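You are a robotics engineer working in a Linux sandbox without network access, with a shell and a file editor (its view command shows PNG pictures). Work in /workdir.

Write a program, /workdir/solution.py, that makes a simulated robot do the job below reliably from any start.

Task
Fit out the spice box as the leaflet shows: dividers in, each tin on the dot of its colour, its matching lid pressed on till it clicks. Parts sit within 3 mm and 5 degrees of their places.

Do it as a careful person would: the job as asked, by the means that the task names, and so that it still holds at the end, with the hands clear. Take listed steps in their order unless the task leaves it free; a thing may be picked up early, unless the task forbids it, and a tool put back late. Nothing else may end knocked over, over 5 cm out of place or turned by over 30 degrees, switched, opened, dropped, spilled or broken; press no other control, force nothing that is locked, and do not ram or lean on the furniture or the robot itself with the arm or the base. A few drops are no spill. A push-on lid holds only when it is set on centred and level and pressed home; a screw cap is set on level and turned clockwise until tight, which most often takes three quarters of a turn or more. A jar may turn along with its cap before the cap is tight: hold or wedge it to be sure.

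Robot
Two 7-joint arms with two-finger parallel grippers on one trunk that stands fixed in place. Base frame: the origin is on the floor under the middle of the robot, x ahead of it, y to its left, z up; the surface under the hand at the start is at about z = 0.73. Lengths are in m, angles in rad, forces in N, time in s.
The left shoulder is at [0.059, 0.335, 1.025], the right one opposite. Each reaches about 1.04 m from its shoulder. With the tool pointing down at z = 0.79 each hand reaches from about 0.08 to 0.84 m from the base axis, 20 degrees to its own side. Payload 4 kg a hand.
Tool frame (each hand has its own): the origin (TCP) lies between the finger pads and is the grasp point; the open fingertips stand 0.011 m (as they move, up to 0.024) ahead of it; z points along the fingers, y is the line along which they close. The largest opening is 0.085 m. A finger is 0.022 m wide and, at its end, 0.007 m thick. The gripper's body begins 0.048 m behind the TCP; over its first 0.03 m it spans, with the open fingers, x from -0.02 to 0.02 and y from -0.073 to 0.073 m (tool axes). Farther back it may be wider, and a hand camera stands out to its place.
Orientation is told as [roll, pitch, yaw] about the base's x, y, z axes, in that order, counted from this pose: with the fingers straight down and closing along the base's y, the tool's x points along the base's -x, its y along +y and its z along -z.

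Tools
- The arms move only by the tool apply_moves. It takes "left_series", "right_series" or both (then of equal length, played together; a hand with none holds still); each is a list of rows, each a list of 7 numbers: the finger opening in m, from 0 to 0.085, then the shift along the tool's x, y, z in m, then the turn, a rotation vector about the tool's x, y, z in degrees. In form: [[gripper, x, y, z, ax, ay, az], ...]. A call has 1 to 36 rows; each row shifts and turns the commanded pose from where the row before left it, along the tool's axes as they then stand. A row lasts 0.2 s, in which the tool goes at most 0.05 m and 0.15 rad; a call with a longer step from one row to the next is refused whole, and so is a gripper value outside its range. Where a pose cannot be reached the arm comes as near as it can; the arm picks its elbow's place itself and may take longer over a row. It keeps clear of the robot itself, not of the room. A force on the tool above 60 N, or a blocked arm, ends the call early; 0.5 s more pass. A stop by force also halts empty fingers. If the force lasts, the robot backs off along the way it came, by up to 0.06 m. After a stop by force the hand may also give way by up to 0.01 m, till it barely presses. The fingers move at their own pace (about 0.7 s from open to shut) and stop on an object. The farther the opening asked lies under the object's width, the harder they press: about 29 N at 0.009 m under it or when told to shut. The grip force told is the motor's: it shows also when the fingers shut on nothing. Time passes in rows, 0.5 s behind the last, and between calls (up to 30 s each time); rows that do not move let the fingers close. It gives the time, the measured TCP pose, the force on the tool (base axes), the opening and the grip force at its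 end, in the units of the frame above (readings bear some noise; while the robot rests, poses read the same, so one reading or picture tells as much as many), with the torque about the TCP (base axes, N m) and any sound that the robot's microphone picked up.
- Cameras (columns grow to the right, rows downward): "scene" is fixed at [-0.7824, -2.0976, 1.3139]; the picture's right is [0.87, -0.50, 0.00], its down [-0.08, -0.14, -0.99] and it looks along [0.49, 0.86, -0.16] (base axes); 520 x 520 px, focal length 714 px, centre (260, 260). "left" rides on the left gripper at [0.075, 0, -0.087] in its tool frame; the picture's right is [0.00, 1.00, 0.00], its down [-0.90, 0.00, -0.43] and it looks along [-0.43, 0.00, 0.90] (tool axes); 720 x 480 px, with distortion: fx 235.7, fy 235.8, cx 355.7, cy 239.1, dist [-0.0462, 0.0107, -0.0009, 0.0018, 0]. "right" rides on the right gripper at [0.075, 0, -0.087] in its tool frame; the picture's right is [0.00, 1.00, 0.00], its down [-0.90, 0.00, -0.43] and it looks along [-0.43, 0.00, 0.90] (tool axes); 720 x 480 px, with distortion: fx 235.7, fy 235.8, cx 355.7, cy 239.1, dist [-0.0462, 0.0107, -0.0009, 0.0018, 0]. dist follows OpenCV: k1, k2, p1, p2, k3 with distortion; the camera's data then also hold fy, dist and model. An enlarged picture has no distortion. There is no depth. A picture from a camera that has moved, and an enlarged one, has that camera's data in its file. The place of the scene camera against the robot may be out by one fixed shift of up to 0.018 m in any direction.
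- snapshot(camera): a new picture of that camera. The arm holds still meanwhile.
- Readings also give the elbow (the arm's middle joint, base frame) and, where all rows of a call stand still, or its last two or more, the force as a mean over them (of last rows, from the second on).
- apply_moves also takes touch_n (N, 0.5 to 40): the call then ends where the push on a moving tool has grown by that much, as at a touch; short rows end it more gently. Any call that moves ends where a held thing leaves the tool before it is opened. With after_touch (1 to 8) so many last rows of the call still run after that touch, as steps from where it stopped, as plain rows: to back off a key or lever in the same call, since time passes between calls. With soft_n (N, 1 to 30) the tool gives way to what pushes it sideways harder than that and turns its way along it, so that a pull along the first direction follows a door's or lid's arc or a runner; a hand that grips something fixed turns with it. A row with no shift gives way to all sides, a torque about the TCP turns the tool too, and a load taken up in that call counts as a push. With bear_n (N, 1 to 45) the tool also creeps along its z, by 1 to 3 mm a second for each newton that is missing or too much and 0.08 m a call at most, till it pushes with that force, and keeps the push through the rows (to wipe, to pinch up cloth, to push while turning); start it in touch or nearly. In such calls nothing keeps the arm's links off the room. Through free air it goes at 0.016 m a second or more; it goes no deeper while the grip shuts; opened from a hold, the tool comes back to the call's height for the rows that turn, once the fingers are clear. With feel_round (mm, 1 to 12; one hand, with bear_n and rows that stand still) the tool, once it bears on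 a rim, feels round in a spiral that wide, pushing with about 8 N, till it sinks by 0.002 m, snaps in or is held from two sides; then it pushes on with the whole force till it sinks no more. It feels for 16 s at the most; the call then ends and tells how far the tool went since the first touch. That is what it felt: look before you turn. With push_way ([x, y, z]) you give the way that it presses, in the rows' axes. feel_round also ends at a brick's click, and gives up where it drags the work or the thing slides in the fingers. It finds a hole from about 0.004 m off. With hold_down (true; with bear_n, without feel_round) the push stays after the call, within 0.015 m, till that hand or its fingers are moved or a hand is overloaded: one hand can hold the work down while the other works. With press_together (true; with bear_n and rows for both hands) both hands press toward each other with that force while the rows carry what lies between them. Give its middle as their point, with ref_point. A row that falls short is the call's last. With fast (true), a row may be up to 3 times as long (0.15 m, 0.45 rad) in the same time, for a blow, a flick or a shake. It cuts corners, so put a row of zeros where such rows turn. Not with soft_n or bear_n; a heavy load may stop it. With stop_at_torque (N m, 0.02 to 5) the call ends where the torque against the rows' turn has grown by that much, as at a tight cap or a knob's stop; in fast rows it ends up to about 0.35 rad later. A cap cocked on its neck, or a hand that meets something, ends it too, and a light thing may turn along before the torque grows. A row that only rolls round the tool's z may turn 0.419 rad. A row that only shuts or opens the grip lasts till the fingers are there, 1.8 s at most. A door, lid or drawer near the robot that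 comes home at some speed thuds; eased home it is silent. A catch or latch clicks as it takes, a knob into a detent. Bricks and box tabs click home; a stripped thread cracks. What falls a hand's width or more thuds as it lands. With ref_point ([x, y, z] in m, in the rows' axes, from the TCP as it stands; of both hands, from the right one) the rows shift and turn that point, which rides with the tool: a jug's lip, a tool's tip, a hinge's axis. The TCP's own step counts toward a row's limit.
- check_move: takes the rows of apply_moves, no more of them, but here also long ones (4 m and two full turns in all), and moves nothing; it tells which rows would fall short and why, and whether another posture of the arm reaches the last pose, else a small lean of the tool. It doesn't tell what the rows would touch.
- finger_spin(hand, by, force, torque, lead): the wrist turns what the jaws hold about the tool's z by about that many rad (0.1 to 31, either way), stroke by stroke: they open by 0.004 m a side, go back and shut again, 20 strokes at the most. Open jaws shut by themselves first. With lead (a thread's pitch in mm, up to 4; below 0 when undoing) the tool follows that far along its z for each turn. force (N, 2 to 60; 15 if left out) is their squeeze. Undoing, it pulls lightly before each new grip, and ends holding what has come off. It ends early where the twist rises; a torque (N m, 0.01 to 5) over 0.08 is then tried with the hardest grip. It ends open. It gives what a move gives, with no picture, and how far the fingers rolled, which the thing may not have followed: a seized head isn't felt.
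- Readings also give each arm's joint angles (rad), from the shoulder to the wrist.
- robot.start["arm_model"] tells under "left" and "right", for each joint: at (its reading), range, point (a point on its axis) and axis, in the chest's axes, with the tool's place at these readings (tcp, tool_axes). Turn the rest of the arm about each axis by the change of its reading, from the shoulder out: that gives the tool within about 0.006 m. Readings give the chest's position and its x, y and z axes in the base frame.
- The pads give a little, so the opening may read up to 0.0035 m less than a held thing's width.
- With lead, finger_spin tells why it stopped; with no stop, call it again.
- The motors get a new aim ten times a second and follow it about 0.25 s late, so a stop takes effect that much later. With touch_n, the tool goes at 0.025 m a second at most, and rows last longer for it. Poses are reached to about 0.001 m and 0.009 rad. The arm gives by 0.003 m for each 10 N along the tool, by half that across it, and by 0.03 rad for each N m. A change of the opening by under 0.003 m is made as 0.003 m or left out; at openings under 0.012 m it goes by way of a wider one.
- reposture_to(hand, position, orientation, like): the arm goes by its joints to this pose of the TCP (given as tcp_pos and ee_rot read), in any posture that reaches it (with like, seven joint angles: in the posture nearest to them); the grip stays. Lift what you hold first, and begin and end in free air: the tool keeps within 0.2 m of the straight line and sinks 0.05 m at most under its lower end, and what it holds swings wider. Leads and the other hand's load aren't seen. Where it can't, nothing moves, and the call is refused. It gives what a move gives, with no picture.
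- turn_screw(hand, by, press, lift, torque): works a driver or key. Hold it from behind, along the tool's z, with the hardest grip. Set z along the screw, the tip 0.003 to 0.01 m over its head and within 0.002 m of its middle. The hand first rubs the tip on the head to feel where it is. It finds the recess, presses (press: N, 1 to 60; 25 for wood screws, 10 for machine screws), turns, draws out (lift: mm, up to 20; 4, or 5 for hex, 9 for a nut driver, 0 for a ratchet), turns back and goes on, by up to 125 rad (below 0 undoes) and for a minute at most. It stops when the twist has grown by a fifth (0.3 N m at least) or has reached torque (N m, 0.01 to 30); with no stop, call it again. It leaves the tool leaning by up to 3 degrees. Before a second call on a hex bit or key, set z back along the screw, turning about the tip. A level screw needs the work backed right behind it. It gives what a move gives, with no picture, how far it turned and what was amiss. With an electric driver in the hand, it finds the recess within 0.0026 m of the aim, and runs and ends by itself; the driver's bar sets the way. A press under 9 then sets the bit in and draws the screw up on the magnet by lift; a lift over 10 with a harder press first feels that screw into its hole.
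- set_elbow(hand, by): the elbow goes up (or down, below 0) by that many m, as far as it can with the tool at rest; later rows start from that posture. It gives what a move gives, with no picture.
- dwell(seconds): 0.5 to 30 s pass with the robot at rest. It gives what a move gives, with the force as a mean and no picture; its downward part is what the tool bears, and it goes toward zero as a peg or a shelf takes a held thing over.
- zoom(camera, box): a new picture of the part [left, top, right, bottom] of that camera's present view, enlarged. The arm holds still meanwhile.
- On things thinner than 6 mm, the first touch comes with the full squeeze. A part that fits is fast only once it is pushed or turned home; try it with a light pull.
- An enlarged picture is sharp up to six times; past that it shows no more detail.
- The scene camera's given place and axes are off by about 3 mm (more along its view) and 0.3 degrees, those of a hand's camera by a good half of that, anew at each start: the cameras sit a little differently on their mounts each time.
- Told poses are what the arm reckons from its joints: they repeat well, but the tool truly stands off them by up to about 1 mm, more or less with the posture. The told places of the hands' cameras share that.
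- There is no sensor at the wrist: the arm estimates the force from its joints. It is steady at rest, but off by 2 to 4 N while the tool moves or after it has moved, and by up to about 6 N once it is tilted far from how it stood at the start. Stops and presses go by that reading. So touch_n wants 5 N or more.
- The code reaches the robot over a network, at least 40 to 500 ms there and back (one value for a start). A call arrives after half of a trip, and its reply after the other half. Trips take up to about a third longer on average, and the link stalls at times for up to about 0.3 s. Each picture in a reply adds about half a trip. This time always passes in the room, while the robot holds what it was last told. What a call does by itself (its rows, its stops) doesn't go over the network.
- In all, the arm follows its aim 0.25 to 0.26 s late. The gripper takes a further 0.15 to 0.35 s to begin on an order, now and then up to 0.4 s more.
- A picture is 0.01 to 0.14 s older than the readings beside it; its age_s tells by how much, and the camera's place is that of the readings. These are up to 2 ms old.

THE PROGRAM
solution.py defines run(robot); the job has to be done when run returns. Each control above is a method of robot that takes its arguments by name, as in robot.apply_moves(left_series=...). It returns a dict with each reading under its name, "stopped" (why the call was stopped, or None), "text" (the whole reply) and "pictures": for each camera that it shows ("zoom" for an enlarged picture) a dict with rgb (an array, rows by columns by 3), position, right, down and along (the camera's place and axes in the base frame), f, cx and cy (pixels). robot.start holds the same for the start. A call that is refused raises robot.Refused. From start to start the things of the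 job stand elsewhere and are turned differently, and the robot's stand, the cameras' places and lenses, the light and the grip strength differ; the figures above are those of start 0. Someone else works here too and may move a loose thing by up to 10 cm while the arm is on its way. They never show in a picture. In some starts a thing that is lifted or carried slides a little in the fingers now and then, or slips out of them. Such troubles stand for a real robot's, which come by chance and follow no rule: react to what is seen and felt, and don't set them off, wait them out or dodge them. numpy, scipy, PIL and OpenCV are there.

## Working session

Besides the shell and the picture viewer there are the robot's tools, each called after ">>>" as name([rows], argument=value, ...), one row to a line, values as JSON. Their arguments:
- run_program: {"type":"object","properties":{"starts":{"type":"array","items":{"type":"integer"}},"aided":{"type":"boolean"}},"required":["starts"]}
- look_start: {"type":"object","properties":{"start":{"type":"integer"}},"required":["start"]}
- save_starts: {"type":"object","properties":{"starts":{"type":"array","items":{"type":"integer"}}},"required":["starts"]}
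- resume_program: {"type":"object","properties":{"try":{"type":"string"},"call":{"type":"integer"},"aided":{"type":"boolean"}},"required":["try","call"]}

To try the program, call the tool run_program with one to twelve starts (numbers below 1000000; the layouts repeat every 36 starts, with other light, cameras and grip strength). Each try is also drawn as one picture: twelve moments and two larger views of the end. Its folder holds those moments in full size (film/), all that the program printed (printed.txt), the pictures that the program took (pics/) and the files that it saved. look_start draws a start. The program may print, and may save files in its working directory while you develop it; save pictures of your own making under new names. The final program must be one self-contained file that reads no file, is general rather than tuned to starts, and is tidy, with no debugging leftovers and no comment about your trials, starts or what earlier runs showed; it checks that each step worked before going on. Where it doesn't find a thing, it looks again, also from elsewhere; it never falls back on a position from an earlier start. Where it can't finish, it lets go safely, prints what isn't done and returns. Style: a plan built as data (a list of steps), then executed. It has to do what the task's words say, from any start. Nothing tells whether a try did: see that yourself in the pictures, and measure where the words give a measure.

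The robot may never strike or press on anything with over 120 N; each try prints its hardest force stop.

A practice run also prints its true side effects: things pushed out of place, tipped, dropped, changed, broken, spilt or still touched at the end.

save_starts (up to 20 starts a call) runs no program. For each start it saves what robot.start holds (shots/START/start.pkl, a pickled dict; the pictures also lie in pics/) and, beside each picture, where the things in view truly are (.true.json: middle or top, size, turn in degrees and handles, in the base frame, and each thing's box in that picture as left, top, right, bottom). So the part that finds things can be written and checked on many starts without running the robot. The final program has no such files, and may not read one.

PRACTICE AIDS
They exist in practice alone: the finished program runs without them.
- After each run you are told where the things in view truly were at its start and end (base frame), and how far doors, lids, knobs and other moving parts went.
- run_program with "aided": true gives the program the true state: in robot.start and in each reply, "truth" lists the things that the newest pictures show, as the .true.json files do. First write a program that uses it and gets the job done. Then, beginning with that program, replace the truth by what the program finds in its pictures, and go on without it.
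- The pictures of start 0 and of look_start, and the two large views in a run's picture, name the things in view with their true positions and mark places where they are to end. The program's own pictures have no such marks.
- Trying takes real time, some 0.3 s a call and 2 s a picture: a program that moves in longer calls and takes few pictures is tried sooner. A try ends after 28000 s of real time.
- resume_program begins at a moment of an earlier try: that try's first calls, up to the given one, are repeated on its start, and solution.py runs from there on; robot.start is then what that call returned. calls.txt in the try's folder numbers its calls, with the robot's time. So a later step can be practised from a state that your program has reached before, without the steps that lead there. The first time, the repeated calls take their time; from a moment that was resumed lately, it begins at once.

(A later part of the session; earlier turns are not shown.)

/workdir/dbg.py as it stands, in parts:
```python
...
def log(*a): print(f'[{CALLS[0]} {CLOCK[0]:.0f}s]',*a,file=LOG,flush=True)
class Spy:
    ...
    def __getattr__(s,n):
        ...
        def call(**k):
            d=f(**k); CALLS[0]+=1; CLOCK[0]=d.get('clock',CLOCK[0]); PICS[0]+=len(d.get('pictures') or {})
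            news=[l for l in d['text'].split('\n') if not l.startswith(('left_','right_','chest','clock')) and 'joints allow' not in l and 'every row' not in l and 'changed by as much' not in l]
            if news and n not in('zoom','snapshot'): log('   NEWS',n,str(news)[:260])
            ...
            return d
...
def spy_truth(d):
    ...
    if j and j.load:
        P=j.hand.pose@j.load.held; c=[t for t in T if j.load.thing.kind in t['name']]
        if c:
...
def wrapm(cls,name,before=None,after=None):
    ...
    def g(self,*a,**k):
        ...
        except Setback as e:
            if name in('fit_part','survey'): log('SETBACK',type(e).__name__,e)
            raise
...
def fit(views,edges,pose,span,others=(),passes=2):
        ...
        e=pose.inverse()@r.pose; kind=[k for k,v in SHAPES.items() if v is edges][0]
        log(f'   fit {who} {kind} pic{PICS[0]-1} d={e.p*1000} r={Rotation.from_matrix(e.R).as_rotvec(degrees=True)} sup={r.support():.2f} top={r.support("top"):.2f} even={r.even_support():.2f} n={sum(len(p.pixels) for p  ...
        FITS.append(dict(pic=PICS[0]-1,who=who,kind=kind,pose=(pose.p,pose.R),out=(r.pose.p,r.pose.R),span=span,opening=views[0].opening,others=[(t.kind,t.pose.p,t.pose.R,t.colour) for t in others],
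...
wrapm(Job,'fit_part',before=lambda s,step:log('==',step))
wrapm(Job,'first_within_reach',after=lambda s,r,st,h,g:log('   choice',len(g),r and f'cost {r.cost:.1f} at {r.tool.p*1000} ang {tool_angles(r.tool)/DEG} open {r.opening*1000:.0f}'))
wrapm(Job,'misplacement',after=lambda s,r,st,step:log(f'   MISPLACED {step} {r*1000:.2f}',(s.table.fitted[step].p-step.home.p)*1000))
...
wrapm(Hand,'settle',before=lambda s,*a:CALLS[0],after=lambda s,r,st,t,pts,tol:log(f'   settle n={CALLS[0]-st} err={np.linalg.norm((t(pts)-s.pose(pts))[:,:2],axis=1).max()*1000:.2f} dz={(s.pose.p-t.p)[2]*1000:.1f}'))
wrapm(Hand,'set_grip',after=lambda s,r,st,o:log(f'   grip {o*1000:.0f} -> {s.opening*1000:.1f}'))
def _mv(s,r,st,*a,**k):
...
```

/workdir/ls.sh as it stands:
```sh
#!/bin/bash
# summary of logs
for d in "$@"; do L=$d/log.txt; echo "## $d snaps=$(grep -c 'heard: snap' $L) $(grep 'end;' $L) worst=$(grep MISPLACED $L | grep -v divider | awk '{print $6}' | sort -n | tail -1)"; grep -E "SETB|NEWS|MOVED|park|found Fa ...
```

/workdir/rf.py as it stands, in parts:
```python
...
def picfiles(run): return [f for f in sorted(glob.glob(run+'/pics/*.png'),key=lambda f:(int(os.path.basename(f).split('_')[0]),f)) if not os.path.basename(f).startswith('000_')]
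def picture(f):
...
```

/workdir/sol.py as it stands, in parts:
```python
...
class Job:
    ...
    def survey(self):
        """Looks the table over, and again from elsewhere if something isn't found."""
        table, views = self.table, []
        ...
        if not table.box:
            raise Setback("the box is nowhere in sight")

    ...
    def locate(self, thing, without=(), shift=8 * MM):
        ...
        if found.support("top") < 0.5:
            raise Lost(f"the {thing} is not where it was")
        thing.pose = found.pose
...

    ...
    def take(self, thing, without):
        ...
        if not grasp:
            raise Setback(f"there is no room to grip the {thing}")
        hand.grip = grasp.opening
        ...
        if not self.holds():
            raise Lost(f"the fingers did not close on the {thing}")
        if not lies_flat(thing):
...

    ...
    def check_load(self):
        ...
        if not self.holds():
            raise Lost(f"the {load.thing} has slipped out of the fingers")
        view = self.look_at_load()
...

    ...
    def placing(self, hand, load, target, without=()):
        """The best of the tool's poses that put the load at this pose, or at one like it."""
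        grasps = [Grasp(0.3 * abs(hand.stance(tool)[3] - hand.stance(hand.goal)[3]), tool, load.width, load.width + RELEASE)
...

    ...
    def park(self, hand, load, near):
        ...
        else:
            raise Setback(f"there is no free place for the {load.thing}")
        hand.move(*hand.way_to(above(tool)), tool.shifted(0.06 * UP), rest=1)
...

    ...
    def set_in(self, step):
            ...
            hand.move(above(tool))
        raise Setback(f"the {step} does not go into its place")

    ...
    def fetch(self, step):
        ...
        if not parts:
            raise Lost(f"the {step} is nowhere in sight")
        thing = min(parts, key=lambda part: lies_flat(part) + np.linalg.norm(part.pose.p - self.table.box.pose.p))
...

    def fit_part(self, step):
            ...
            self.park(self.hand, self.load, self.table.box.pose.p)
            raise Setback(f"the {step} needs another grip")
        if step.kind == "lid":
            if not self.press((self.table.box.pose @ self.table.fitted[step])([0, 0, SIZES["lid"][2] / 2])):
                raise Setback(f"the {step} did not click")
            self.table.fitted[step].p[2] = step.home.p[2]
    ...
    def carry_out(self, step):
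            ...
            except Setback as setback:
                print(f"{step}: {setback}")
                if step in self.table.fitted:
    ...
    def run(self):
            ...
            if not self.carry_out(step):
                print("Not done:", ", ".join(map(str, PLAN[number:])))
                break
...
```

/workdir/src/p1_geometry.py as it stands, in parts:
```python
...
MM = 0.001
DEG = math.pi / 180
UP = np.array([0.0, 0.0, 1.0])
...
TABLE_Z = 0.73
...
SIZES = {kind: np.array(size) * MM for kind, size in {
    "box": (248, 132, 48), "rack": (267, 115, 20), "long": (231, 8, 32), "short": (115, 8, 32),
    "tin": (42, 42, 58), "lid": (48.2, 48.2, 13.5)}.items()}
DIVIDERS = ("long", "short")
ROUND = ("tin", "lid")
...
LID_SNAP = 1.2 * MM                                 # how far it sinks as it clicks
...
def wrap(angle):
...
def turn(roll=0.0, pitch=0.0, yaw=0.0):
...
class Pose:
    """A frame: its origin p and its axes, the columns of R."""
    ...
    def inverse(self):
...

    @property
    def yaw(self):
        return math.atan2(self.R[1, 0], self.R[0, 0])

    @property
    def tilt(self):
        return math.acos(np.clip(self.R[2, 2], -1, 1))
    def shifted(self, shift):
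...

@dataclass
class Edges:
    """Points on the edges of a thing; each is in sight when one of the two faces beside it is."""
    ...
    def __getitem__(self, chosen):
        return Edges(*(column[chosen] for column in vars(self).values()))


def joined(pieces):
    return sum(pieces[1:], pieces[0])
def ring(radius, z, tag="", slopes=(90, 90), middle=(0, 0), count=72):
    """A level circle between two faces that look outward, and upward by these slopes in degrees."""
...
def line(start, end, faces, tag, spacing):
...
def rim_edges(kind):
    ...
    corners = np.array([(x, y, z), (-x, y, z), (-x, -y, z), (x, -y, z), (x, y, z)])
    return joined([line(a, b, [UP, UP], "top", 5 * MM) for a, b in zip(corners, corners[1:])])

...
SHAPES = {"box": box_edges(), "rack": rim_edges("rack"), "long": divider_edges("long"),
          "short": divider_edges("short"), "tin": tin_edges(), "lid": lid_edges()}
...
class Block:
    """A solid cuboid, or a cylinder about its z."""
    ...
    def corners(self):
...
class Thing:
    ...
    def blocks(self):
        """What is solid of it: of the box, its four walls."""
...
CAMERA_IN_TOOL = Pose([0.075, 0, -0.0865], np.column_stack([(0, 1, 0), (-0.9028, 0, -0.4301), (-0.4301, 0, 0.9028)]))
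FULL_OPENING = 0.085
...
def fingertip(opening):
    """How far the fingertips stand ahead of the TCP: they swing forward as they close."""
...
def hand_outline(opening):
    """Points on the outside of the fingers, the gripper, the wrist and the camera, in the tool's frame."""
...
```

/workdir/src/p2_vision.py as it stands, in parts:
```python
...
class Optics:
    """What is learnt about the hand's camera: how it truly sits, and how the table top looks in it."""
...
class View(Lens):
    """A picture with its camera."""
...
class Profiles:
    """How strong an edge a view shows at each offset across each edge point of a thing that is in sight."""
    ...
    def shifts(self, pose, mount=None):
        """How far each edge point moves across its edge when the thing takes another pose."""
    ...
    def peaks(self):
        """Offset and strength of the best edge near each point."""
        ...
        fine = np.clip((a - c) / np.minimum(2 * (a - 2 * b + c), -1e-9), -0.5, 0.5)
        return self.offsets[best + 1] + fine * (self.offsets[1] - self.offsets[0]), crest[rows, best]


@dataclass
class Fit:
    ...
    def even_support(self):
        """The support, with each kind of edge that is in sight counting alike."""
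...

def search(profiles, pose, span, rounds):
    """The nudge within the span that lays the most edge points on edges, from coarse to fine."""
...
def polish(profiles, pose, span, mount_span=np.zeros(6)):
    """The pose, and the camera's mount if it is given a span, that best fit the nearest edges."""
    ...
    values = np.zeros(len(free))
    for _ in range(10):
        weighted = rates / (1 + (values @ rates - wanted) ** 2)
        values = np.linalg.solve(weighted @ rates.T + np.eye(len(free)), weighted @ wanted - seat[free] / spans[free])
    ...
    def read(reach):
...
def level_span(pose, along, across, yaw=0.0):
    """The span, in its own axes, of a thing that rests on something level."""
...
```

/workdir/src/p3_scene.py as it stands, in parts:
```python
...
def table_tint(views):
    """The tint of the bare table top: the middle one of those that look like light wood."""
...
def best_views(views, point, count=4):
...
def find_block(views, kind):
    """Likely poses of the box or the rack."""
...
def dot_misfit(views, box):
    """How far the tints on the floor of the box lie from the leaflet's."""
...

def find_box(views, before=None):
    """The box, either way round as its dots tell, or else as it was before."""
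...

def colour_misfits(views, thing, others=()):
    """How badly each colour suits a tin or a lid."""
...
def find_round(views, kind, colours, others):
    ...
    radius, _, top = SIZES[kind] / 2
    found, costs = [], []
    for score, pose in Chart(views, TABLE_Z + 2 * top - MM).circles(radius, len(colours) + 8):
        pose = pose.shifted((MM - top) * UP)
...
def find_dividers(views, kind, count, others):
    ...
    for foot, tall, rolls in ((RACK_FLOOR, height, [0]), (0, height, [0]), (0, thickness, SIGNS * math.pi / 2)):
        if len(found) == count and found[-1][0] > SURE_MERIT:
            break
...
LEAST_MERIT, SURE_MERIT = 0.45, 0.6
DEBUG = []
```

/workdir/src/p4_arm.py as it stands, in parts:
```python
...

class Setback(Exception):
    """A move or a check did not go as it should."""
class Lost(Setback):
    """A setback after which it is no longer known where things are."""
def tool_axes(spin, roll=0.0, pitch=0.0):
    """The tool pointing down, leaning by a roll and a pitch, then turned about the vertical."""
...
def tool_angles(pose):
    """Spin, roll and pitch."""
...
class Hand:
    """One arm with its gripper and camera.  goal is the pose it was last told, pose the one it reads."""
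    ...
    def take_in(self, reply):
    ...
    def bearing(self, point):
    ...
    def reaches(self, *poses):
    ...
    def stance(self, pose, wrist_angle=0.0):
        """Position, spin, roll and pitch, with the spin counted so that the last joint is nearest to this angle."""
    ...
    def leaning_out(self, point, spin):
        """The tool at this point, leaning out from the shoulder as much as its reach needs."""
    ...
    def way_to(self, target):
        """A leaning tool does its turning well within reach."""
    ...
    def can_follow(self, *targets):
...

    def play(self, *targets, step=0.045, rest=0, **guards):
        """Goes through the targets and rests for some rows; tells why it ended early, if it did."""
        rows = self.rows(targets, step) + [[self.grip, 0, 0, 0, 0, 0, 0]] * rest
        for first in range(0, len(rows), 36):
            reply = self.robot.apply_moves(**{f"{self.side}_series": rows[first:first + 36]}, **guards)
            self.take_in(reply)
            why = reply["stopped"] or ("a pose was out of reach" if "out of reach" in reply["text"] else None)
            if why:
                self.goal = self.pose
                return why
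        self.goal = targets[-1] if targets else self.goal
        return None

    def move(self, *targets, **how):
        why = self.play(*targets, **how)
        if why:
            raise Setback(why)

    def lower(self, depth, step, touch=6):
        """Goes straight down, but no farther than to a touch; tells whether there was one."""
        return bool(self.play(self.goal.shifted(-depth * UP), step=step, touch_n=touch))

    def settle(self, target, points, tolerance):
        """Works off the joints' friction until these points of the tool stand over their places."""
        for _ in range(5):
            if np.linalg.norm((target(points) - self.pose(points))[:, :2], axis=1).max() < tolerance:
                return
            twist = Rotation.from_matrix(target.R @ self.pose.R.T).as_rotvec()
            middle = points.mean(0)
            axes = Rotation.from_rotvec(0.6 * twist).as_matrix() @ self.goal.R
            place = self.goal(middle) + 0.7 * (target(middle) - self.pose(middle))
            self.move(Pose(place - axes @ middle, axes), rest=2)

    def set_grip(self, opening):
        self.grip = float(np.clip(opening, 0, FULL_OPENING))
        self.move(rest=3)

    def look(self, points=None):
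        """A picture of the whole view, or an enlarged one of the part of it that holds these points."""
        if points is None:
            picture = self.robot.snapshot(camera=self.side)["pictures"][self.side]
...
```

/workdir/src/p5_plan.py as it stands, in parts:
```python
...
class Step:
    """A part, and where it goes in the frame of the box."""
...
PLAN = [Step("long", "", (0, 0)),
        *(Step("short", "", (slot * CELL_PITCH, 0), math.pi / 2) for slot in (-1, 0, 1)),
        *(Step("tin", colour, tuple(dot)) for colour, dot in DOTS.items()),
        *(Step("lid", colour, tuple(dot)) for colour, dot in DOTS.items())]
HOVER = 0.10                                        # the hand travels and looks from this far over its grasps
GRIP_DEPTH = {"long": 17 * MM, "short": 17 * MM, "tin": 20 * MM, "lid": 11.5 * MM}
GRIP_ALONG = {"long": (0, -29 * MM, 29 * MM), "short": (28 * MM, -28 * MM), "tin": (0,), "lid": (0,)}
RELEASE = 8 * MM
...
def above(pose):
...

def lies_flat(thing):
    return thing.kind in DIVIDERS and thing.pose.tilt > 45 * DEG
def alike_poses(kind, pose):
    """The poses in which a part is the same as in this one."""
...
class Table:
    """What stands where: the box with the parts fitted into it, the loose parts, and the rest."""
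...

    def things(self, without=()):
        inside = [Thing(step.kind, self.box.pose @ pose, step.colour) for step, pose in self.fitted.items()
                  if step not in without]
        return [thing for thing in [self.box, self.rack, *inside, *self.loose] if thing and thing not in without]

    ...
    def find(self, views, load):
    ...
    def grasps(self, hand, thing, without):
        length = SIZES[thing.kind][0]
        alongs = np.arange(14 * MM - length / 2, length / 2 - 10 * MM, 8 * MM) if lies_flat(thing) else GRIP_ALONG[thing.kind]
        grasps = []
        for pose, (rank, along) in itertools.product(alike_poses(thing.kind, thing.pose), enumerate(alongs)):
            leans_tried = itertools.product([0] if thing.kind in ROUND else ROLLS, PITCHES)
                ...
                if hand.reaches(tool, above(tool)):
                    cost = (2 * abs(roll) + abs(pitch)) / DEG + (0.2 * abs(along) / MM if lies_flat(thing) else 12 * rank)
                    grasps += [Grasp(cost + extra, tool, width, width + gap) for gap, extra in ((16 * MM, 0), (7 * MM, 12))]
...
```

```bash
cd /workdir && cp -r src src_v1 && python3 - <<'E'
def sub(p,*pairs):
    s=open(p).read()
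    for a,b in pairs:
        assert s.count(a)==1,(p,a,s.count(a))
        s=s.replace(a,b)
    open(p,'w').write(s)
def between(p,a,b,new):
    s=open(p).read(); i=s.index(a); j=s.index(b,i) if b else len(s)
    open(p,'w').write(s[:i]+new+s[j:])
sub('src/p1_geometry.py',('''    return joined([line(a, b, [UP, UP], "top", 5 * MM) for a, b in zip(corners, corners[1:])])''',
'''    return joined([line(a, b, [UP, UP], tag, 5 * MM) for a, b, tag in zip(corners, corners[1:], ("top", "end") * 2)])'''))
between('src/p2_vision.py','@dataclass\nclass Fit:','def search(','''    def hits(self):
        """How well the picture bears out each point, from 0 to 1."""
        offset, strength = self.peaks()
        return (np.abs(offset) < max(0.5 * MM, 1.1 * self.grain)) * np.clip((strength - 0.15) / 0.2, 0, 1)


@dataclass
class Fit:
    pose: Pose
    profiles: list

    def hits(self, tag=None):
        return np.concatenate([np.zeros(0)] + [each.hits()[each.edges.tags == (tag or each.edges.tags)]
                                               for each in self.profiles])

    def support(self, tag=None):
        """The share of the edge points in sight (of those with this tag) that the pictures bear out."""
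        hits = self.hits(tag)
        return hits.sum() / max(len(hits), 5)

    def sure(self):
        return self.support() > 0.5 and all(self.support(tag) > 0.3 for tag in ("top", "end") if len(self.hits(tag)) > 5)


''')
sub('src/p2_vision.py',("crest[rows, best]\n\n\n    def hits","crest[rows, best]\n\n    def hits"),
('''    for _ in range(10):
        weighted = rates / (1 + (values @ rates - wanted) ** 2)''','''    for leeway in np.maximum(30 * 0.6 ** np.arange(14), 1):
        weighted = rates / (1 + ((values @ rates - wanted) / leeway) ** 2)'''))
between('src/p3_scene.py','def find_box(','def colour_misfits','''BOX_SPAN = np.array([6 * MM, 6 * MM, 8 * MM, 0, 0, 2 * DEG])       # with height left free: the camera's is not yet known


def find_box(views, before=None):
    """The box, either way round as its dots tell, or else as it was before."""
    for pose in find_block(views, "box"):
        near = best_views(views, pose.p)
        if any(fit([view], SHAPES["box"], pose, BOX_SPAN, [Thing("box", pose)], passes=3).sure() for view in near):
            either_way = [Thing("box", pose @ Pose(R=turn(yaw=yaw))) for yaw in (0, math.pi)]
            if before:
                return min(either_way, key=lambda box: abs(wrap(box.pose.yaw - before.pose.yaw)))
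            return min(either_way, key=lambda box: dot_misfit(near, box))
    return None


def calibrate(views, box):
    """Learns from views of the box, taken with the hand turned several ways, how the camera truly sits."""
    span, mount_span = level_span(box.pose, 5 * MM, 5 * MM, 2 * DEG), np.repeat([0.5 * MM, 0.02 * DEG], 3)
    fits = [fit([view], SHAPES["box"], box.pose, BOX_SPAN, [box], passes=3) for view in views]
    profiles = [each for found in fits if found.sure() for each in found.profiles]
    if len(profiles) < 3:
        return False
    for _ in range(3):
        box.pose, views[0].optics.mount = polish(profiles, box.pose, span, mount_span)
        profiles = [Profiles(view, SHAPES["box"], box.pose, MM, box.blocks()) for view in views]
    return True


''')
sub('src/p3_scene.py',("        if len(found) == count and found[-1][0] > SURE_MERIT:","        if sum(merit > SURE_MERIT for merit, _ in found) == count:"),
('''    found, costs = [], []
    for score, pose in Chart''','''    if not colours:
        return []
    found, costs = [], []
    for score, pose in Chart'''))
between('src/p4_arm.py','    def play(','    def set_grip','''    def play(self, *targets, step=0.045, rest=0, **guards):
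        """Goes through the targets and rests for some rows; tells why it ended early, if it did."""
        rows = self.rows(targets, step) + [[self.grip, 0, 0, 0, 0, 0, 0]] * rest
        for first in range(0, len(rows), 36):
            try:
                reply = self.robot.apply_moves(**{f"{self.side}_series": rows[first:first + 36]}, **guards)
                why = reply["stopped"] or ("a pose was out of reach" if "out of reach" in reply["text"] else None)
                self.take_in(reply)
            except self.robot.Refused as refusal:
                why = str(refusal)
            if why:
                self.goal = self.pose
                return why
        self.goal = targets[-1] if targets else self.goal
        return None

    def move(self, *targets, **how):
        why = self.play(*targets, **how)
        if why:
            raise Setback(why)

    def lift(self, rise, **how):
        self.move(self.goal.shifted(rise * UP), **how)

    def lower(self, height, step, touch=6):
        """Goes straight down to a height, but no farther than to a touch; tells how far above it that leaves it."""
        self.play(self.goal.shifted((height - self.pose.p[2]) * UP), step=step, touch_n=touch)
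        return self.pose.p[2] - height

    def settle(self, target, points, tolerance):
        """Works off the joints' friction until these points of the tool stand over their places at the target.

        It starts SETTLING above the target and sinks step by step, so the joints end up as they go when lowering.
        """
        middle = points.mean(0)
        self.move(target.shifted(SETTLING * UP), rest=1)
        for height in np.linspace(SETTLING, 0, 8)[1:]:
            if np.linalg.norm((target(points) - self.pose(points))[:, :2], axis=1).max() < tolerance:
                return
            twist = Rotation.from_matrix(target.R @ self.pose.R.T).as_rotvec()
            axes = Rotation.from_rotvec(0.7 * twist).as_matrix() @ self.goal.R
            place = self.goal(middle) + 0.7 * (target(middle) - self.pose(middle))
            place[2] = target(middle)[2] + height
            self.move(Pose(place - axes @ middle, axes), rest=1)

    def wiggle(self, radius):
        """Circles once about where it stands, bearing down a little."""
        middle = self.goal.shifted(-MM * UP)
        for point in ring(radius, 0, count=6).points:
            self.move(middle.shifted(point), rest=1)
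        self.move(middle, rest=1)

''')
sub('src/p4_arm.py',('class Setback(Exception):','SETTLING = 7 * MM\n\n\nclass Setback(Exception):'))
sub('src/p5_plan.py',('''GRIP_ALONG = {"long": (0, -29 * MM, 29 * MM), "short": (28 * MM, -28 * MM), "tin": (0,), "lid": (0,)}''',
'''# Where along a part the hand may grip, the best first: that puts a divider's end right under the camera.
GRIP_ALONG = {"long": np.array([29, -29, 87, -87]) * MM, "short": np.array([-22, 22, -42, 42]) * MM,
              "tin": [0], "lid": [0]}
GRIP_ALONG_FLAT = {"long": np.array([29, -29, 44, -44, 14, -14, 72, -72, 87, -87]) * MM,
                   "short": np.array([30, -30, 38, -38, 46, -46]) * MM}'''),
('''        length = SIZES[thing.kind][0]
        alongs = np.arange(14 * MM - length / 2, length / 2 - 10 * MM, 8 * MM) if lies_flat(thing) else GRIP_ALONG[thing.kind]
        grasps = []
''','''        alongs, rank_cost = (GRIP_ALONG_FLAT[thing.kind], 2) if lies_flat(thing) else (GRIP_ALONG[thing.kind], 25)
        grasps = []
'''),
("(0.2 * abs(along) / MM if lies_flat(thing) else 12 * rank)","rank_cost * rank"),
('''        inside = [Thing(step.kind, self.box.pose @ pose, step.colour) for step, pose in self.fitted.items()
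                  if step not in without]
''','''        inside = [self.part(step) for step in self.fitted if step not in without]
'''),
('''    def things(self, without=()):''','''    def part(self, step):
        return Thing(step.kind, self.box.pose @ self.fitted[step], step.colour)

    def things(self, without=()):'''),
('''    @property
    def home(self):''','''    @property
    def tin(self):
        return Step("tin", self.colour, self.spot)

    @property
    def home(self):'''),
('''@dataclass
class Grasp:''','''def nearest_alike(kind, pose, like):
    return min(alike_poses(kind, pose), key=lambda alike: abs(wrap(alike.yaw - like.yaw)))


@dataclass
class Grasp:'''))
E
cat > src/p6_job.py <<'E'
# ---------------------------------------------------------------- the job

REST = {"left": Pose([0.40, 0.48, 1.02], tool_axes(-150 * DEG)), "right": Pose([0.30, -0.42, 1.08], tool_axes(-90 * DEG))}
SURVEY_Z = 0.945
SURVEYS = [[(x, y, -90 * DEG) for row, y in enumerate((0.74, 0.52, 0.30, 0.08, -0.14))
            for x in (0.40, 0.58, 0.76)[::(-1) ** row]],
           [(x, y, -180 * DEG) for row, y in enumerate((-0.06, 0.14, 0.34, 0.54, 0.74))
            for x in (0.68, 0.52, 0.36)[::(-1) ** row]]]
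MEETING = np.array([0.47, 0.04, 0.90])              # where the left hand passes a divider to the right
HANDS_APART = 58 * MM
SEATED = 3.5 * MM                                   # a part that stops higher than this above its place is caught
WELL_PLACED = 1.7 * MM
PRESS_LIMIT = 40
TRIES = 10


@dataclass
class Load:
    """A part in a hand.  Marks are its edges that the camera saw just after the grip, in the tool's frame."""
    hand: Hand
    thing: Thing
    width: float
    held: Pose
    marks: Edges = None
    ready: bool = False                             # it sits in the fingers as is needed to fit it

    def gripped(self):
        return abs(self.hand.opening - self.width + MM) < 3 * MM

    def body(self, margin=0.0):
        body = self.thing.body
        return Block(self.hand.pose @ self.held, body.half + margin, body.round)

    def foot(self):
        """The two ends of its underside, in the tool's frame."""
        return self.held(SIZES[self.thing.kind] / 2 * [[1, 0, -1], [-1, 0, -1]])


def squared(held, kind):
    """The pose of a part in the tool's frame, once the pads have centred it and set it square to them."""
    if kind in ROUND:
        across = held.R.T @ [0, 1, 0]
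        held = held @ Pose(R=turn(yaw=math.atan2(-across[0], across[1])))
    axis = held.R[:, np.argmax(np.abs(held.R[1]))]
    twist = Rotation.from_rotvec(np.cross(axis, [0, np.sign(axis[1]), 0])).as_matrix()
    return Pose(held.p * [1, 0, 1], twist @ held.R)


class Job:
    def __init__(self, robot):
        self.hand, self.helper = Hand(robot, "left"), Hand(robot, "right")
        self.table, self.load = Table(), None
        self.calibrated, self.lost, self.clicked = False, True, set()

    # ------------------------------------------------------------ looking

    def look(self, points=None):
        view = self.hand.look(points)
        view.load = self.load and self.load.body()
        return view

    def look_from(self, pose, points=None):
        self.hand.move(*self.hand.way_to(pose), rest=2)
        return self.look(points)

    def look_at_box(self, spin, height):
        box = self.table.box
        eye = np.r_[box.pose.p[:2], TABLE_Z + height]
        return self.look_from(self.hand.leaning_out(eye - tool_axes(spin) @ CAMERA_IN_TOOL.p, spin), box.body.corners())

    def survey(self):
        """Looks the table over, and again from elsewhere if something isn't found."""
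        table, views = self.table, []
        if not self.load:
            self.hand.grip = FULL_OPENING
        for stops in SURVEYS:
            views += [self.look_from(self.hand.leaning_out(np.array([x, y, SURVEY_Z]), spin)) for x, y, spin in stops]
            self.hand.optics.table = table_tint(views)
            box = find_box(views, table.box)
            if not box:
                continue
            table.box = box
            self.calibrated = self.calibrated or calibrate(
                [self.look_at_box(spin * DEG, height) for spin, height in
                 ((-90, 0.21), (-180, 0.29), (-270, 0.21), (-225, 0.25))], box)
            self.lost = not self.calibrated
            if self.calibrated and table.find(views, self.load and self.load.thing):
                return
        if self.lost:
            raise Lost("the box is nowhere in sight")

    def locate(self, thing, without=(), shift=8 * MM, view=None):
        """Finds a thing again where it is thought to be, in this view or in a new, enlarged one."""
        view = view or self.look(Block(thing.pose, thing.body.half + shift, thing.body.round).corners())
        span = level_span(thing.pose, shift, shift, 0 if thing.kind in ROUND else shift / SIZES[thing.kind][0])
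        found = fit([view], SHAPES[thing.kind], thing.pose, span, self.table.things(without), passes=3)
        if not found.sure():
            raise Lost(f"the {thing} is not where it was")
        thing.pose = found.pose
        return view

    def locate_fitted(self, step, view=None):
        """Finds the box, and a part in it; a lid and its tin go together."""
        table = self.table
        view = self.locate(table.box, view=view)
        thing = table.part(step)
        self.locate(thing, [step], 5 * MM, view)
        table.fitted[step] = table.box.pose.inverse() @ thing.pose
        if step.kind == "lid":
            table.fitted[step.tin].p[:2] = table.fitted[step].p[:2]

    # ------------------------------------------------------------ taking and holding

    @staticmethod
    def first_within_reach(hand, grasps):
        return next((grasp for grasp in grasps[:8] if hand.can_follow(*hand.way_to(above(grasp.tool)), grasp.tool)), None)

    def grip(self, thing, without):
        """Brings the fingers down round a part, sees that it is still there, and closes them."""
        hand = self.hand
        grasp = self.first_within_reach(hand, self.table.grasps(hand, thing, without))
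        if not grasp:
            raise Lost(f"there is no room to grip the {thing}")
        hand.grip = grasp.opening
        hand.move(*hand.way_to(above(grasp.tool)), rest=2)
        planned = thing.pose.inverse() @ grasp.tool
        self.locate(thing, without)
        tool = thing.pose @ planned
        hand.settle(tool.shifted(0.055 * UP), hand_outline(hand.grip)[:20], MM)
        if hand.lower(tool.p[2], step=5 * MM) > 2 * MM or abs(hand.opening - hand.grip) > 3 * MM:
            raise Setback(f"the fingers met something on their way down to the {thing}")
        self.locate(thing, without, 3 * MM)
        hand.set_grip(grasp.width - 12 * MM)
        load = Load(hand, thing, grasp.width, squared(hand.pose.inverse() @ thing.pose, thing.kind))
        if not load.gripped():
            hand.set_grip(grasp.opening)
            raise Lost(f"the fingers did not close on the {thing}")
        return load

    def take(self, thing):
        """Grips a loose part and lifts it."""
        self.load = load = self.grip(thing, [thing])
        self.table.loose.remove(thing)
        if not lies_flat(thing):
            view, edges = self.hand.look(load.body(5 * MM).corners()), SHAPES[thing.kind]
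            shown = fit([view], edges, view.tool @ load.held, (1.5 * MM, MM, MM, 0, 0.4 * DEG, 0))
            for each in shown.profiles:
                telling = np.abs(each.shifts(shown.pose.shifted(MM * UP))) > 0.35 * MM
                load.marks = each.edges[telling & (each.hits() > 0.9)].moved(view.tool.inverse() @ shown.pose)
            load.ready = shown.sure()
        self.hand.lift(15 * MM, step=5 * MM)
        self.hand.lift(HOVER - 15 * MM)

    def check_load(self):
        """Sees that the part still sits in the fingers as it did, and gives the view."""
        load = self.load
        if not load.gripped():
            raise Lost(f"the {load.thing} has slipped out of the fingers")
        view = self.hand.look(load.body(5 * MM).corners())
        hits = Profiles(view, load.marks, view.tool, MM).hits() if len(load.marks.tags) > 2 else [1]
        DEBUG.append(("marks", np.zeros(3), len(hits), np.mean(hits)))
        if np.mean(hits) < 0.5:
            load.ready = False
            raise Setback(f"the {load.thing} has slid in the fingers")
        return view

    def hand_over(self):
        """Passes a divider that was taken lying flat to the right hand, which takes it by its faces."""
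        hand, helper, load = self.hand, self.helper, self.load
        along = load.held.inverse().p[0]
        _, width, height = SIZES[load.thing.kind]
        grip = [along - math.copysign(HANDS_APART, along), 0, height / 2 - GRIP_DEPTH[load.thing.kind] + fingertip(width)]
        for yaw, way, spin in itertools.product(np.array([0, 25, -25, 45, -45]) * DEG, (0, math.pi), (0, math.pi)):
            pose = Pose(MEETING, turn(45 * DEG, 0, yaw) @ turn(yaw=way))
            giving, held = pose @ load.held.inverse(), Pose(grip, tool_axes(spin)).inverse()
            taking = pose @ held.inverse()
            if (giving.R[2, 2] < 0 and hand.reaches(giving) and helper.reaches(taking, drawn_back(taking))
                    and hand.can_follow(*hand.way_to(giving))
                    and helper.can_follow(*helper.way_to(drawn_back(taking)))):
                break
        else:
            raise Setback(f"the hands cannot meet to stand up the {load.thing}")
        hand.move(*hand.way_to(giving), rest=2)
        taking = hand.pose @ load.held @ held.inverse()
        helper.grip = width + 22 * MM
        helper.move(*helper.way_to(drawn_back(taking)), rest=2)
        helper.move(taking, step=5 * MM, touch_n=8)
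        helper.set_grip(0)
        taken = Load(helper, load.thing, width, held)
        if not taken.gripped():
            raise Setback(f"the right hand did not close on the {load.thing}")
        self.load = taken
        hand.set_grip(load.width + 2 * RELEASE)
        hand.move(drawn_back(hand.goal), step=0.02)
        self.rest(hand)

    # ------------------------------------------------------------ putting down

    def placing(self, load, target):
        """The best of the tool's poses that put the load at this pose, or at one like it."""
        hand = load.hand
        grasps = [Grasp(0.3 * abs(hand.stance(tool)[3] - hand.stance(hand.goal)[3]), tool, load.width, load.width + RELEASE)
                  for tool in (pose @ load.held.inverse() for pose in alike_poses(load.thing.kind, target))]
        grasp = self.first_within_reach(hand, self.table.ranked(hand, grasps, ()))
        return grasp and grasp.tool

    def let_go(self, load):
        load.hand.set_grip(load.width + RELEASE)
        self.load = None
        load.hand.lift(0.025, step=8 * MM)
        load.hand.lift(HOVER - 0.025, rest=1)

    def rest(self, hand):
        rest = REST[hand.side]
        if np.linalg.norm(hand.goal.p - rest.p) > MM:
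            hand.move(Pose([*hand.goal.p[:2], max(hand.goal.p[2], 0.97)], hand.goal.R))
            hand.move(*hand.way_to(rest))

    def park(self):
        """Stands the load on a free place of the table, where the left hand can take it afresh."""
        load, hand = self.load, self.load.hand
        for place in self.table.free_places(load.thing, hand.goal.p)[:600]:
            tool = self.hand.reaches(Pose(place.p + 0.13 * UP, tool_axes(math.pi))) and self.placing(load, place)
            if tool:
                break
        else:
            raise Setback(f"there is no free place for the {load.thing}")
        hand.move(*hand.way_to(above(tool)), tool.shifted(0.07 * UP), rest=1)
        if hand.lower(tool.p[2] - 5 * MM, step=3 * MM) > 0.03 or not load.gripped():
            raise Lost(f"the {load.thing} could not be set down")
        load.thing.pose = tool @ load.held
        self.table.loose.append(load.thing)
        self.let_go(load)
        self.rest(self.helper)

    def target(self, step):
        """Where the part must go: a lid on its tin, the rest at their places in the box."""
        table = self.table
        home = step.home
        if step.kind == "lid":
            home.p = np.r_[table.fitted[step.tin].p[:2], home.p[2] + LID_SNAP]
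        return nearest_alike(step.kind, table.box.pose @ home, self.load.body().pose)

    def set_in(self, step):
        """Sets the load into its place and lets it go."""
        hand, load, table = self.hand, self.load, self.table
        tool = self.placing(load, self.target(step))
        if not tool:
            load.ready = False
            raise Setback(f"the {step} needs another grip")
        hand.move(*hand.way_to(above(tool)), rest=2)
        if step.kind == "lid":
            self.locate_fitted(step.tin)
        else:
            self.locate(table.box)
        gap = (10 * MM if step.kind == "lid" else SIZES["long"][2]) + 3 * MM
        hand.move((self.target(step) @ load.held.inverse()).shifted((gap + SETTLING + 3 * MM) * UP), rest=2)
        view = self.check_load()
        if step.kind in DIVIDERS:
            edges = SHAPES[step.kind]
            shown = fit([view], edges[edges.tags != "notch"], load.body().pose, (1.5 * MM, MM, MM, 0, 0, 0.4 * DEG))
            offset = load.body().pose.inverse() @ shown.pose
            load.held = load.held @ Pose(offset.p * [1, 1, 0], offset.R)
            view.load = load.body()
            self.locate(table.box, shift=2 * MM, view=view)
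        target = self.target(step)
        tool = target @ load.held.inverse()
        hand.settle(tool.shifted(gap * UP), load.foot(), 0.45 * MM)
        for radius in (0, 2 * MM, 4 * MM):
            if radius:
                hand.wiggle(radius)
            if hand.lower(tool.p[2] - 4 * MM, step=2.5 * MM) < 4 * MM + SEATED and load.gripped():
                table.fitted[step] = table.box.pose.inverse() @ target
                return self.let_go(load)
        load.ready = False
        raise Setback(f"the {step} does not go into its place")

    def press(self, step):
        """Presses on the middle of a lid with the shut fingertips until it clicks."""
        hand, table = self.hand, self.table
        tip, top = np.array([[0, 0, fingertip(0)]]), table.part(step).pose([0, 0, SIZES["lid"][2] / 2])
        touching = Pose(top + fingertip(0) * UP, tool_axes(tool_angles(hand.goal)[0]))
        hand.grip = 0.0
        hand.move(touching.shifted(0.05 * UP), rest=3)
        hand.settle(touching.shifted(4 * MM * UP), tip, 1.2 * MM)
        free_force = hand.force[2]
        hand.lower(touching.p[2] - 4 * MM, step=2 * MM, touch=5)
        start, spot = hand.goal, hand.pose(tip[0])
        inward = -turn(yaw=hand.bearing(top))[:, 0]
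        for _ in range(14):
            if "snap" in hand.sounds or hand.force[2] - free_force > PRESS_LIMIT:
                break
            drift = (hand.pose(tip[0]) - spot) * [1, 1, 0]
            hand.move(hand.goal.shifted(3.5 * MM * (0.14 * inward - UP) - drift), rest=2)
        if "snap" in hand.sounds:
            self.clicked.add(step)
            table.fitted[step].p[2] = step.home.p[2]
        hand.move(start, start.shifted(3 * MM * UP), step=4 * MM)
        hand.grip = FULL_OPENING / 2
        hand.move(start.shifted(0.085 * UP), rest=1)
        if step not in self.clicked:
            table.loose.append(table.part(step))
            del table.fitted[step]
            raise Setback(f"the {step} did not click")

    def shift(self, step):
        """Moves a tin, or a tin by its lid, onto the middle of its dot."""
        hand, table = self.hand, self.table
        load = self.grip(table.part(step), [step, step.tin])
        tool = hand.pose.shifted(((table.box.pose @ step.home).p - load.body().pose.p) * [1, 1, 0])
        try:
            hand.lift(SETTLING + 3 * MM, step=4 * MM)
            hand.settle(tool.shifted(3 * MM * UP), load.foot(), 0.4 * MM)
            hand.lower(tool.p[2] - 3 * MM, step=2 * MM, touch=5)
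        finally:
            self.let_go(load)
        table.fitted[step].p[:2] = step.spot

    # ------------------------------------------------------------ the steps

    def fetch(self, step):
        """Gets the part for a step into the left hand, upright and held in a known way."""
        for _ in range(4):
            load = self.load
            if load and load.ready:
                return
            if load and load.hand is self.hand and lies_flat(load.thing):
                self.hand_over()
            if self.load:
                self.park()
            parts = [thing for thing in self.table.loose if (thing.kind, thing.colour) == (step.kind, step.colour)]
            if not parts:
                raise Lost(f"the {step} is nowhere in sight")
            self.take(min(parts, key=lambda part: lies_flat(part) + np.linalg.norm(part.pose.p - self.hand.pose.p)))
        raise Setback(f"the {step} does not sit well in the fingers")

    def check(self, step):
        """Looks at a fitted part, and sets a tin right that is off its dot."""
        hand, table = self.hand, self.table
        for _ in range(4):
            if np.linalg.norm((hand.pose.p - table.part(step).pose.p)[:2]) > 0.04:
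                hand.move(Pose([*table.part(step).pose.p[:2], 0.92], tool_axes(-135 * DEG)), rest=2)
            self.locate_fitted(step)
            if step.kind in DIVIDERS or np.linalg.norm(table.fitted[step].p[:2] - step.spot) < WELL_PLACED:
                return
            self.shift(step)
        raise Setback(f"the {step} does not stay on its dot")

    def fit_part(self, step):
        if step not in self.table.fitted:
            self.fetch(step)
            self.hand.sounds = ""
            self.set_in(step)
        if step.kind == "lid" and step not in self.clicked:
            self.press(step)
        self.check(step)

    def back_off(self):
        """Gets both hands into free air, and forgets a load that is no longer gripped."""
        if self.load and not self.load.gripped():
            self.load, self.lost = None, True
        for hand in (self.helper, self.hand):
            hand.goal = hand.pose
            if hand is self.helper and not (self.load and self.load.hand is hand):
                hand.grip = max(hand.grip, 0.03)
                hand.play(rest=3)
                hand.play(drawn_back(hand.goal), step=0.02) if hand.pose.p[2] < 1.0 else None
                self.rest(hand)
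            elif hand.pose.p[2] < TABLE_Z + 0.18:
                hand.play(hand.goal.shifted(0.03 * UP), step=8 * MM)
                hand.play(Pose([*hand.goal.p[:2], TABLE_Z + 0.19], hand.goal.R))

    def carry_out(self, action, step):
        for attempt in range(TRIES):
            try:
                if attempt:
                    self.back_off()
                if self.lost:
                    self.survey()
                action(step)
                return True
            except Setback as setback:
                print(f"{step}: {setback}")
                self.lost |= isinstance(setback, Lost)
        return False

    def run(self):
        self.rest(self.helper)
        agenda = [(self.fit_part, step) for step in PLAN] + [(self.check, step) for step in PLAN if step.kind == "lid"]
        for number, (action, step) in enumerate(agenda):
            if not self.carry_out(action, step):
                print("Not done:", ", ".join(map(str, PLAN[number:] or [step])))
                break
        self.rest(self.hand)


def run(robot):
    Job(robot).run()
E
python3 - <<'E'
def sub(p,*pairs):
    s=open(p).read()
    for a,b in pairs:
        assert s.count(a)==1,(p,a,s.count(a))
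        s=s.replace(a,b)
    open(p,'w').write(s)
sub('/workdir/src/p1_geometry.py',('''def joined(pieces):''','''    def moved(self, pose):
        return Edges(pose(self.points), self.tangents @ pose.R.T, self.faces @ pose.R.T, self.tags)


def joined(pieces):'''),("vars(self).values()))\n\n\n    def moved","vars(self).values()))\n\n    def moved"))
sub('/workdir/src/p5_plan.py',('''def lies_flat(''','''def drawn_back(tool):
    return tool @ Pose([0, 0, -0.06])


def lies_flat('''))
p='/workdir/dbg.py'; s=open(p).read()
s=s.replace("even={r.even_support():.2f}","end={r.support(\"end\"):.2f}")
s=s.replace("if name in('fit_part','survey')","if name in('fit_part','survey','back_off') or (name=='check' and sys._getframe(1).f_code.co_name=='carry_out')")
i=s.index("wrapm(Job,'first_within_reach'"); j=s.index("wrapm(Hand,'set_grip'")
s=s[:i]+'''_fw=Job.first_within_reach
def _fw2(h,g):
    r=_fw(h,g)
    if g: log('   choice',h.side,len(g),r and f'cost {r.cost:.1f} at {r.tool.p*1000} ang {tool_angles(r.tool)/DEG} open {r.opening*1000:.0f}')
    return r
Job.first_within_reach=staticmethod(_fw2)
wrapm(Job,'locate_fitted',after=lambda s,r,st,step,*a:sys._getframe(2).f_code.co_name=='check' and log(f'   MISPLACED {step} {np.linalg.norm((s.table.fitted[step].p-step.home.p)[:2])*1000:.2f}',(s.table.fitted[step].p-step.home.p)*1000))
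wrapm(Job,'park',before=lambda s:log('   park',s.load.thing))
wrapm(Job,'hand_over',before=lambda s:log('   hand_over',s.load.thing))
wrapm(Job,'shift',before=lambda s,step:log('   shift',step))
wrapm(Job,'check'); wrapm(Job,'back_off')
wrapm(Hand,'wiggle',before=lambda s,r:log('   wiggle',r))
_cl=Job.check_load
def _cl2(s):
    try: return _cl(s)
    finally:
        for d in DEBUG: log('   marks',d[2],f'{d[3]:.2f}','pic',PICS[0]-1)
        DEBUG.clear()
Job.check_load=_cl2
wrapm(Hand,'lower',after=lambda s,r,st,h,**k:log(f'   lower to {h*1000:.0f} left={r*1000:.1f} went={(st[2]-s.pose.p[2])*1000:.1f} drift={(s.pose.p-st)[:2]*1000} F={s.force} w={s.opening*1000:.1f}/{s.grip*1000:.1f}'),before=lambda s,*a,**k:s.pose.p.copy())
wrapm(Hand,'settle',before=lambda s,*a:CALLS[0],after=lambda s,r,st,t,pts,tol:log(f'   settle n={CALLS[0]-st} err={np.linalg.norm((t(pts)-s.pose(pts))[:,:2],axis=1).max()*1000:.2f} dz={(s.pose.p-t.p)[2]*1000:.1f}'))
'''+s[j:]
s=s.replace("P=j.hand.pose@j.load.held;","P=j.load.body().pose;")
s=s.replace(" and 'changed by as much' not in l]"," and 'changed by as much' not in l and 'touch' not in l]")
open(p,'w').write(s)
E
sed -i 's/SETB|NEWS|MOVED|park|found False/SETB|NEWS|MOVED|park|wiggle|shift|hand_over|found False/' ls.sh
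./build.sh dbg.py && python3 - <<'E'
from rf import *
for s in (5,3):
    fs=picfiles(f'runs/013_start{s}')
    o=Optics(); vs=[View(picture(f),.085,o) for f in fs[:15]]; o.table=table_tint(vs)
    b=find_box(vs); print(b.pose.p,b.pose.yaw/DEG)
    if s==3:
        print(calibrate([View(picture(f),.085,o) for f in fs[15:19]],b),b.pose.p*1000,o.mount.p*1000,Rotation.from_matrix(o.mount.R).as_rotvec(degrees=True))
E
```

```text
[0.57 0.29 0.75] -89.8977632240251
[0.45 0.35 0.75] -91.28395694626835
True [454.76 349.74 754.  ] [ 3.22  1.04 -4.03] [-0.02 -0.05 -0.02]
```

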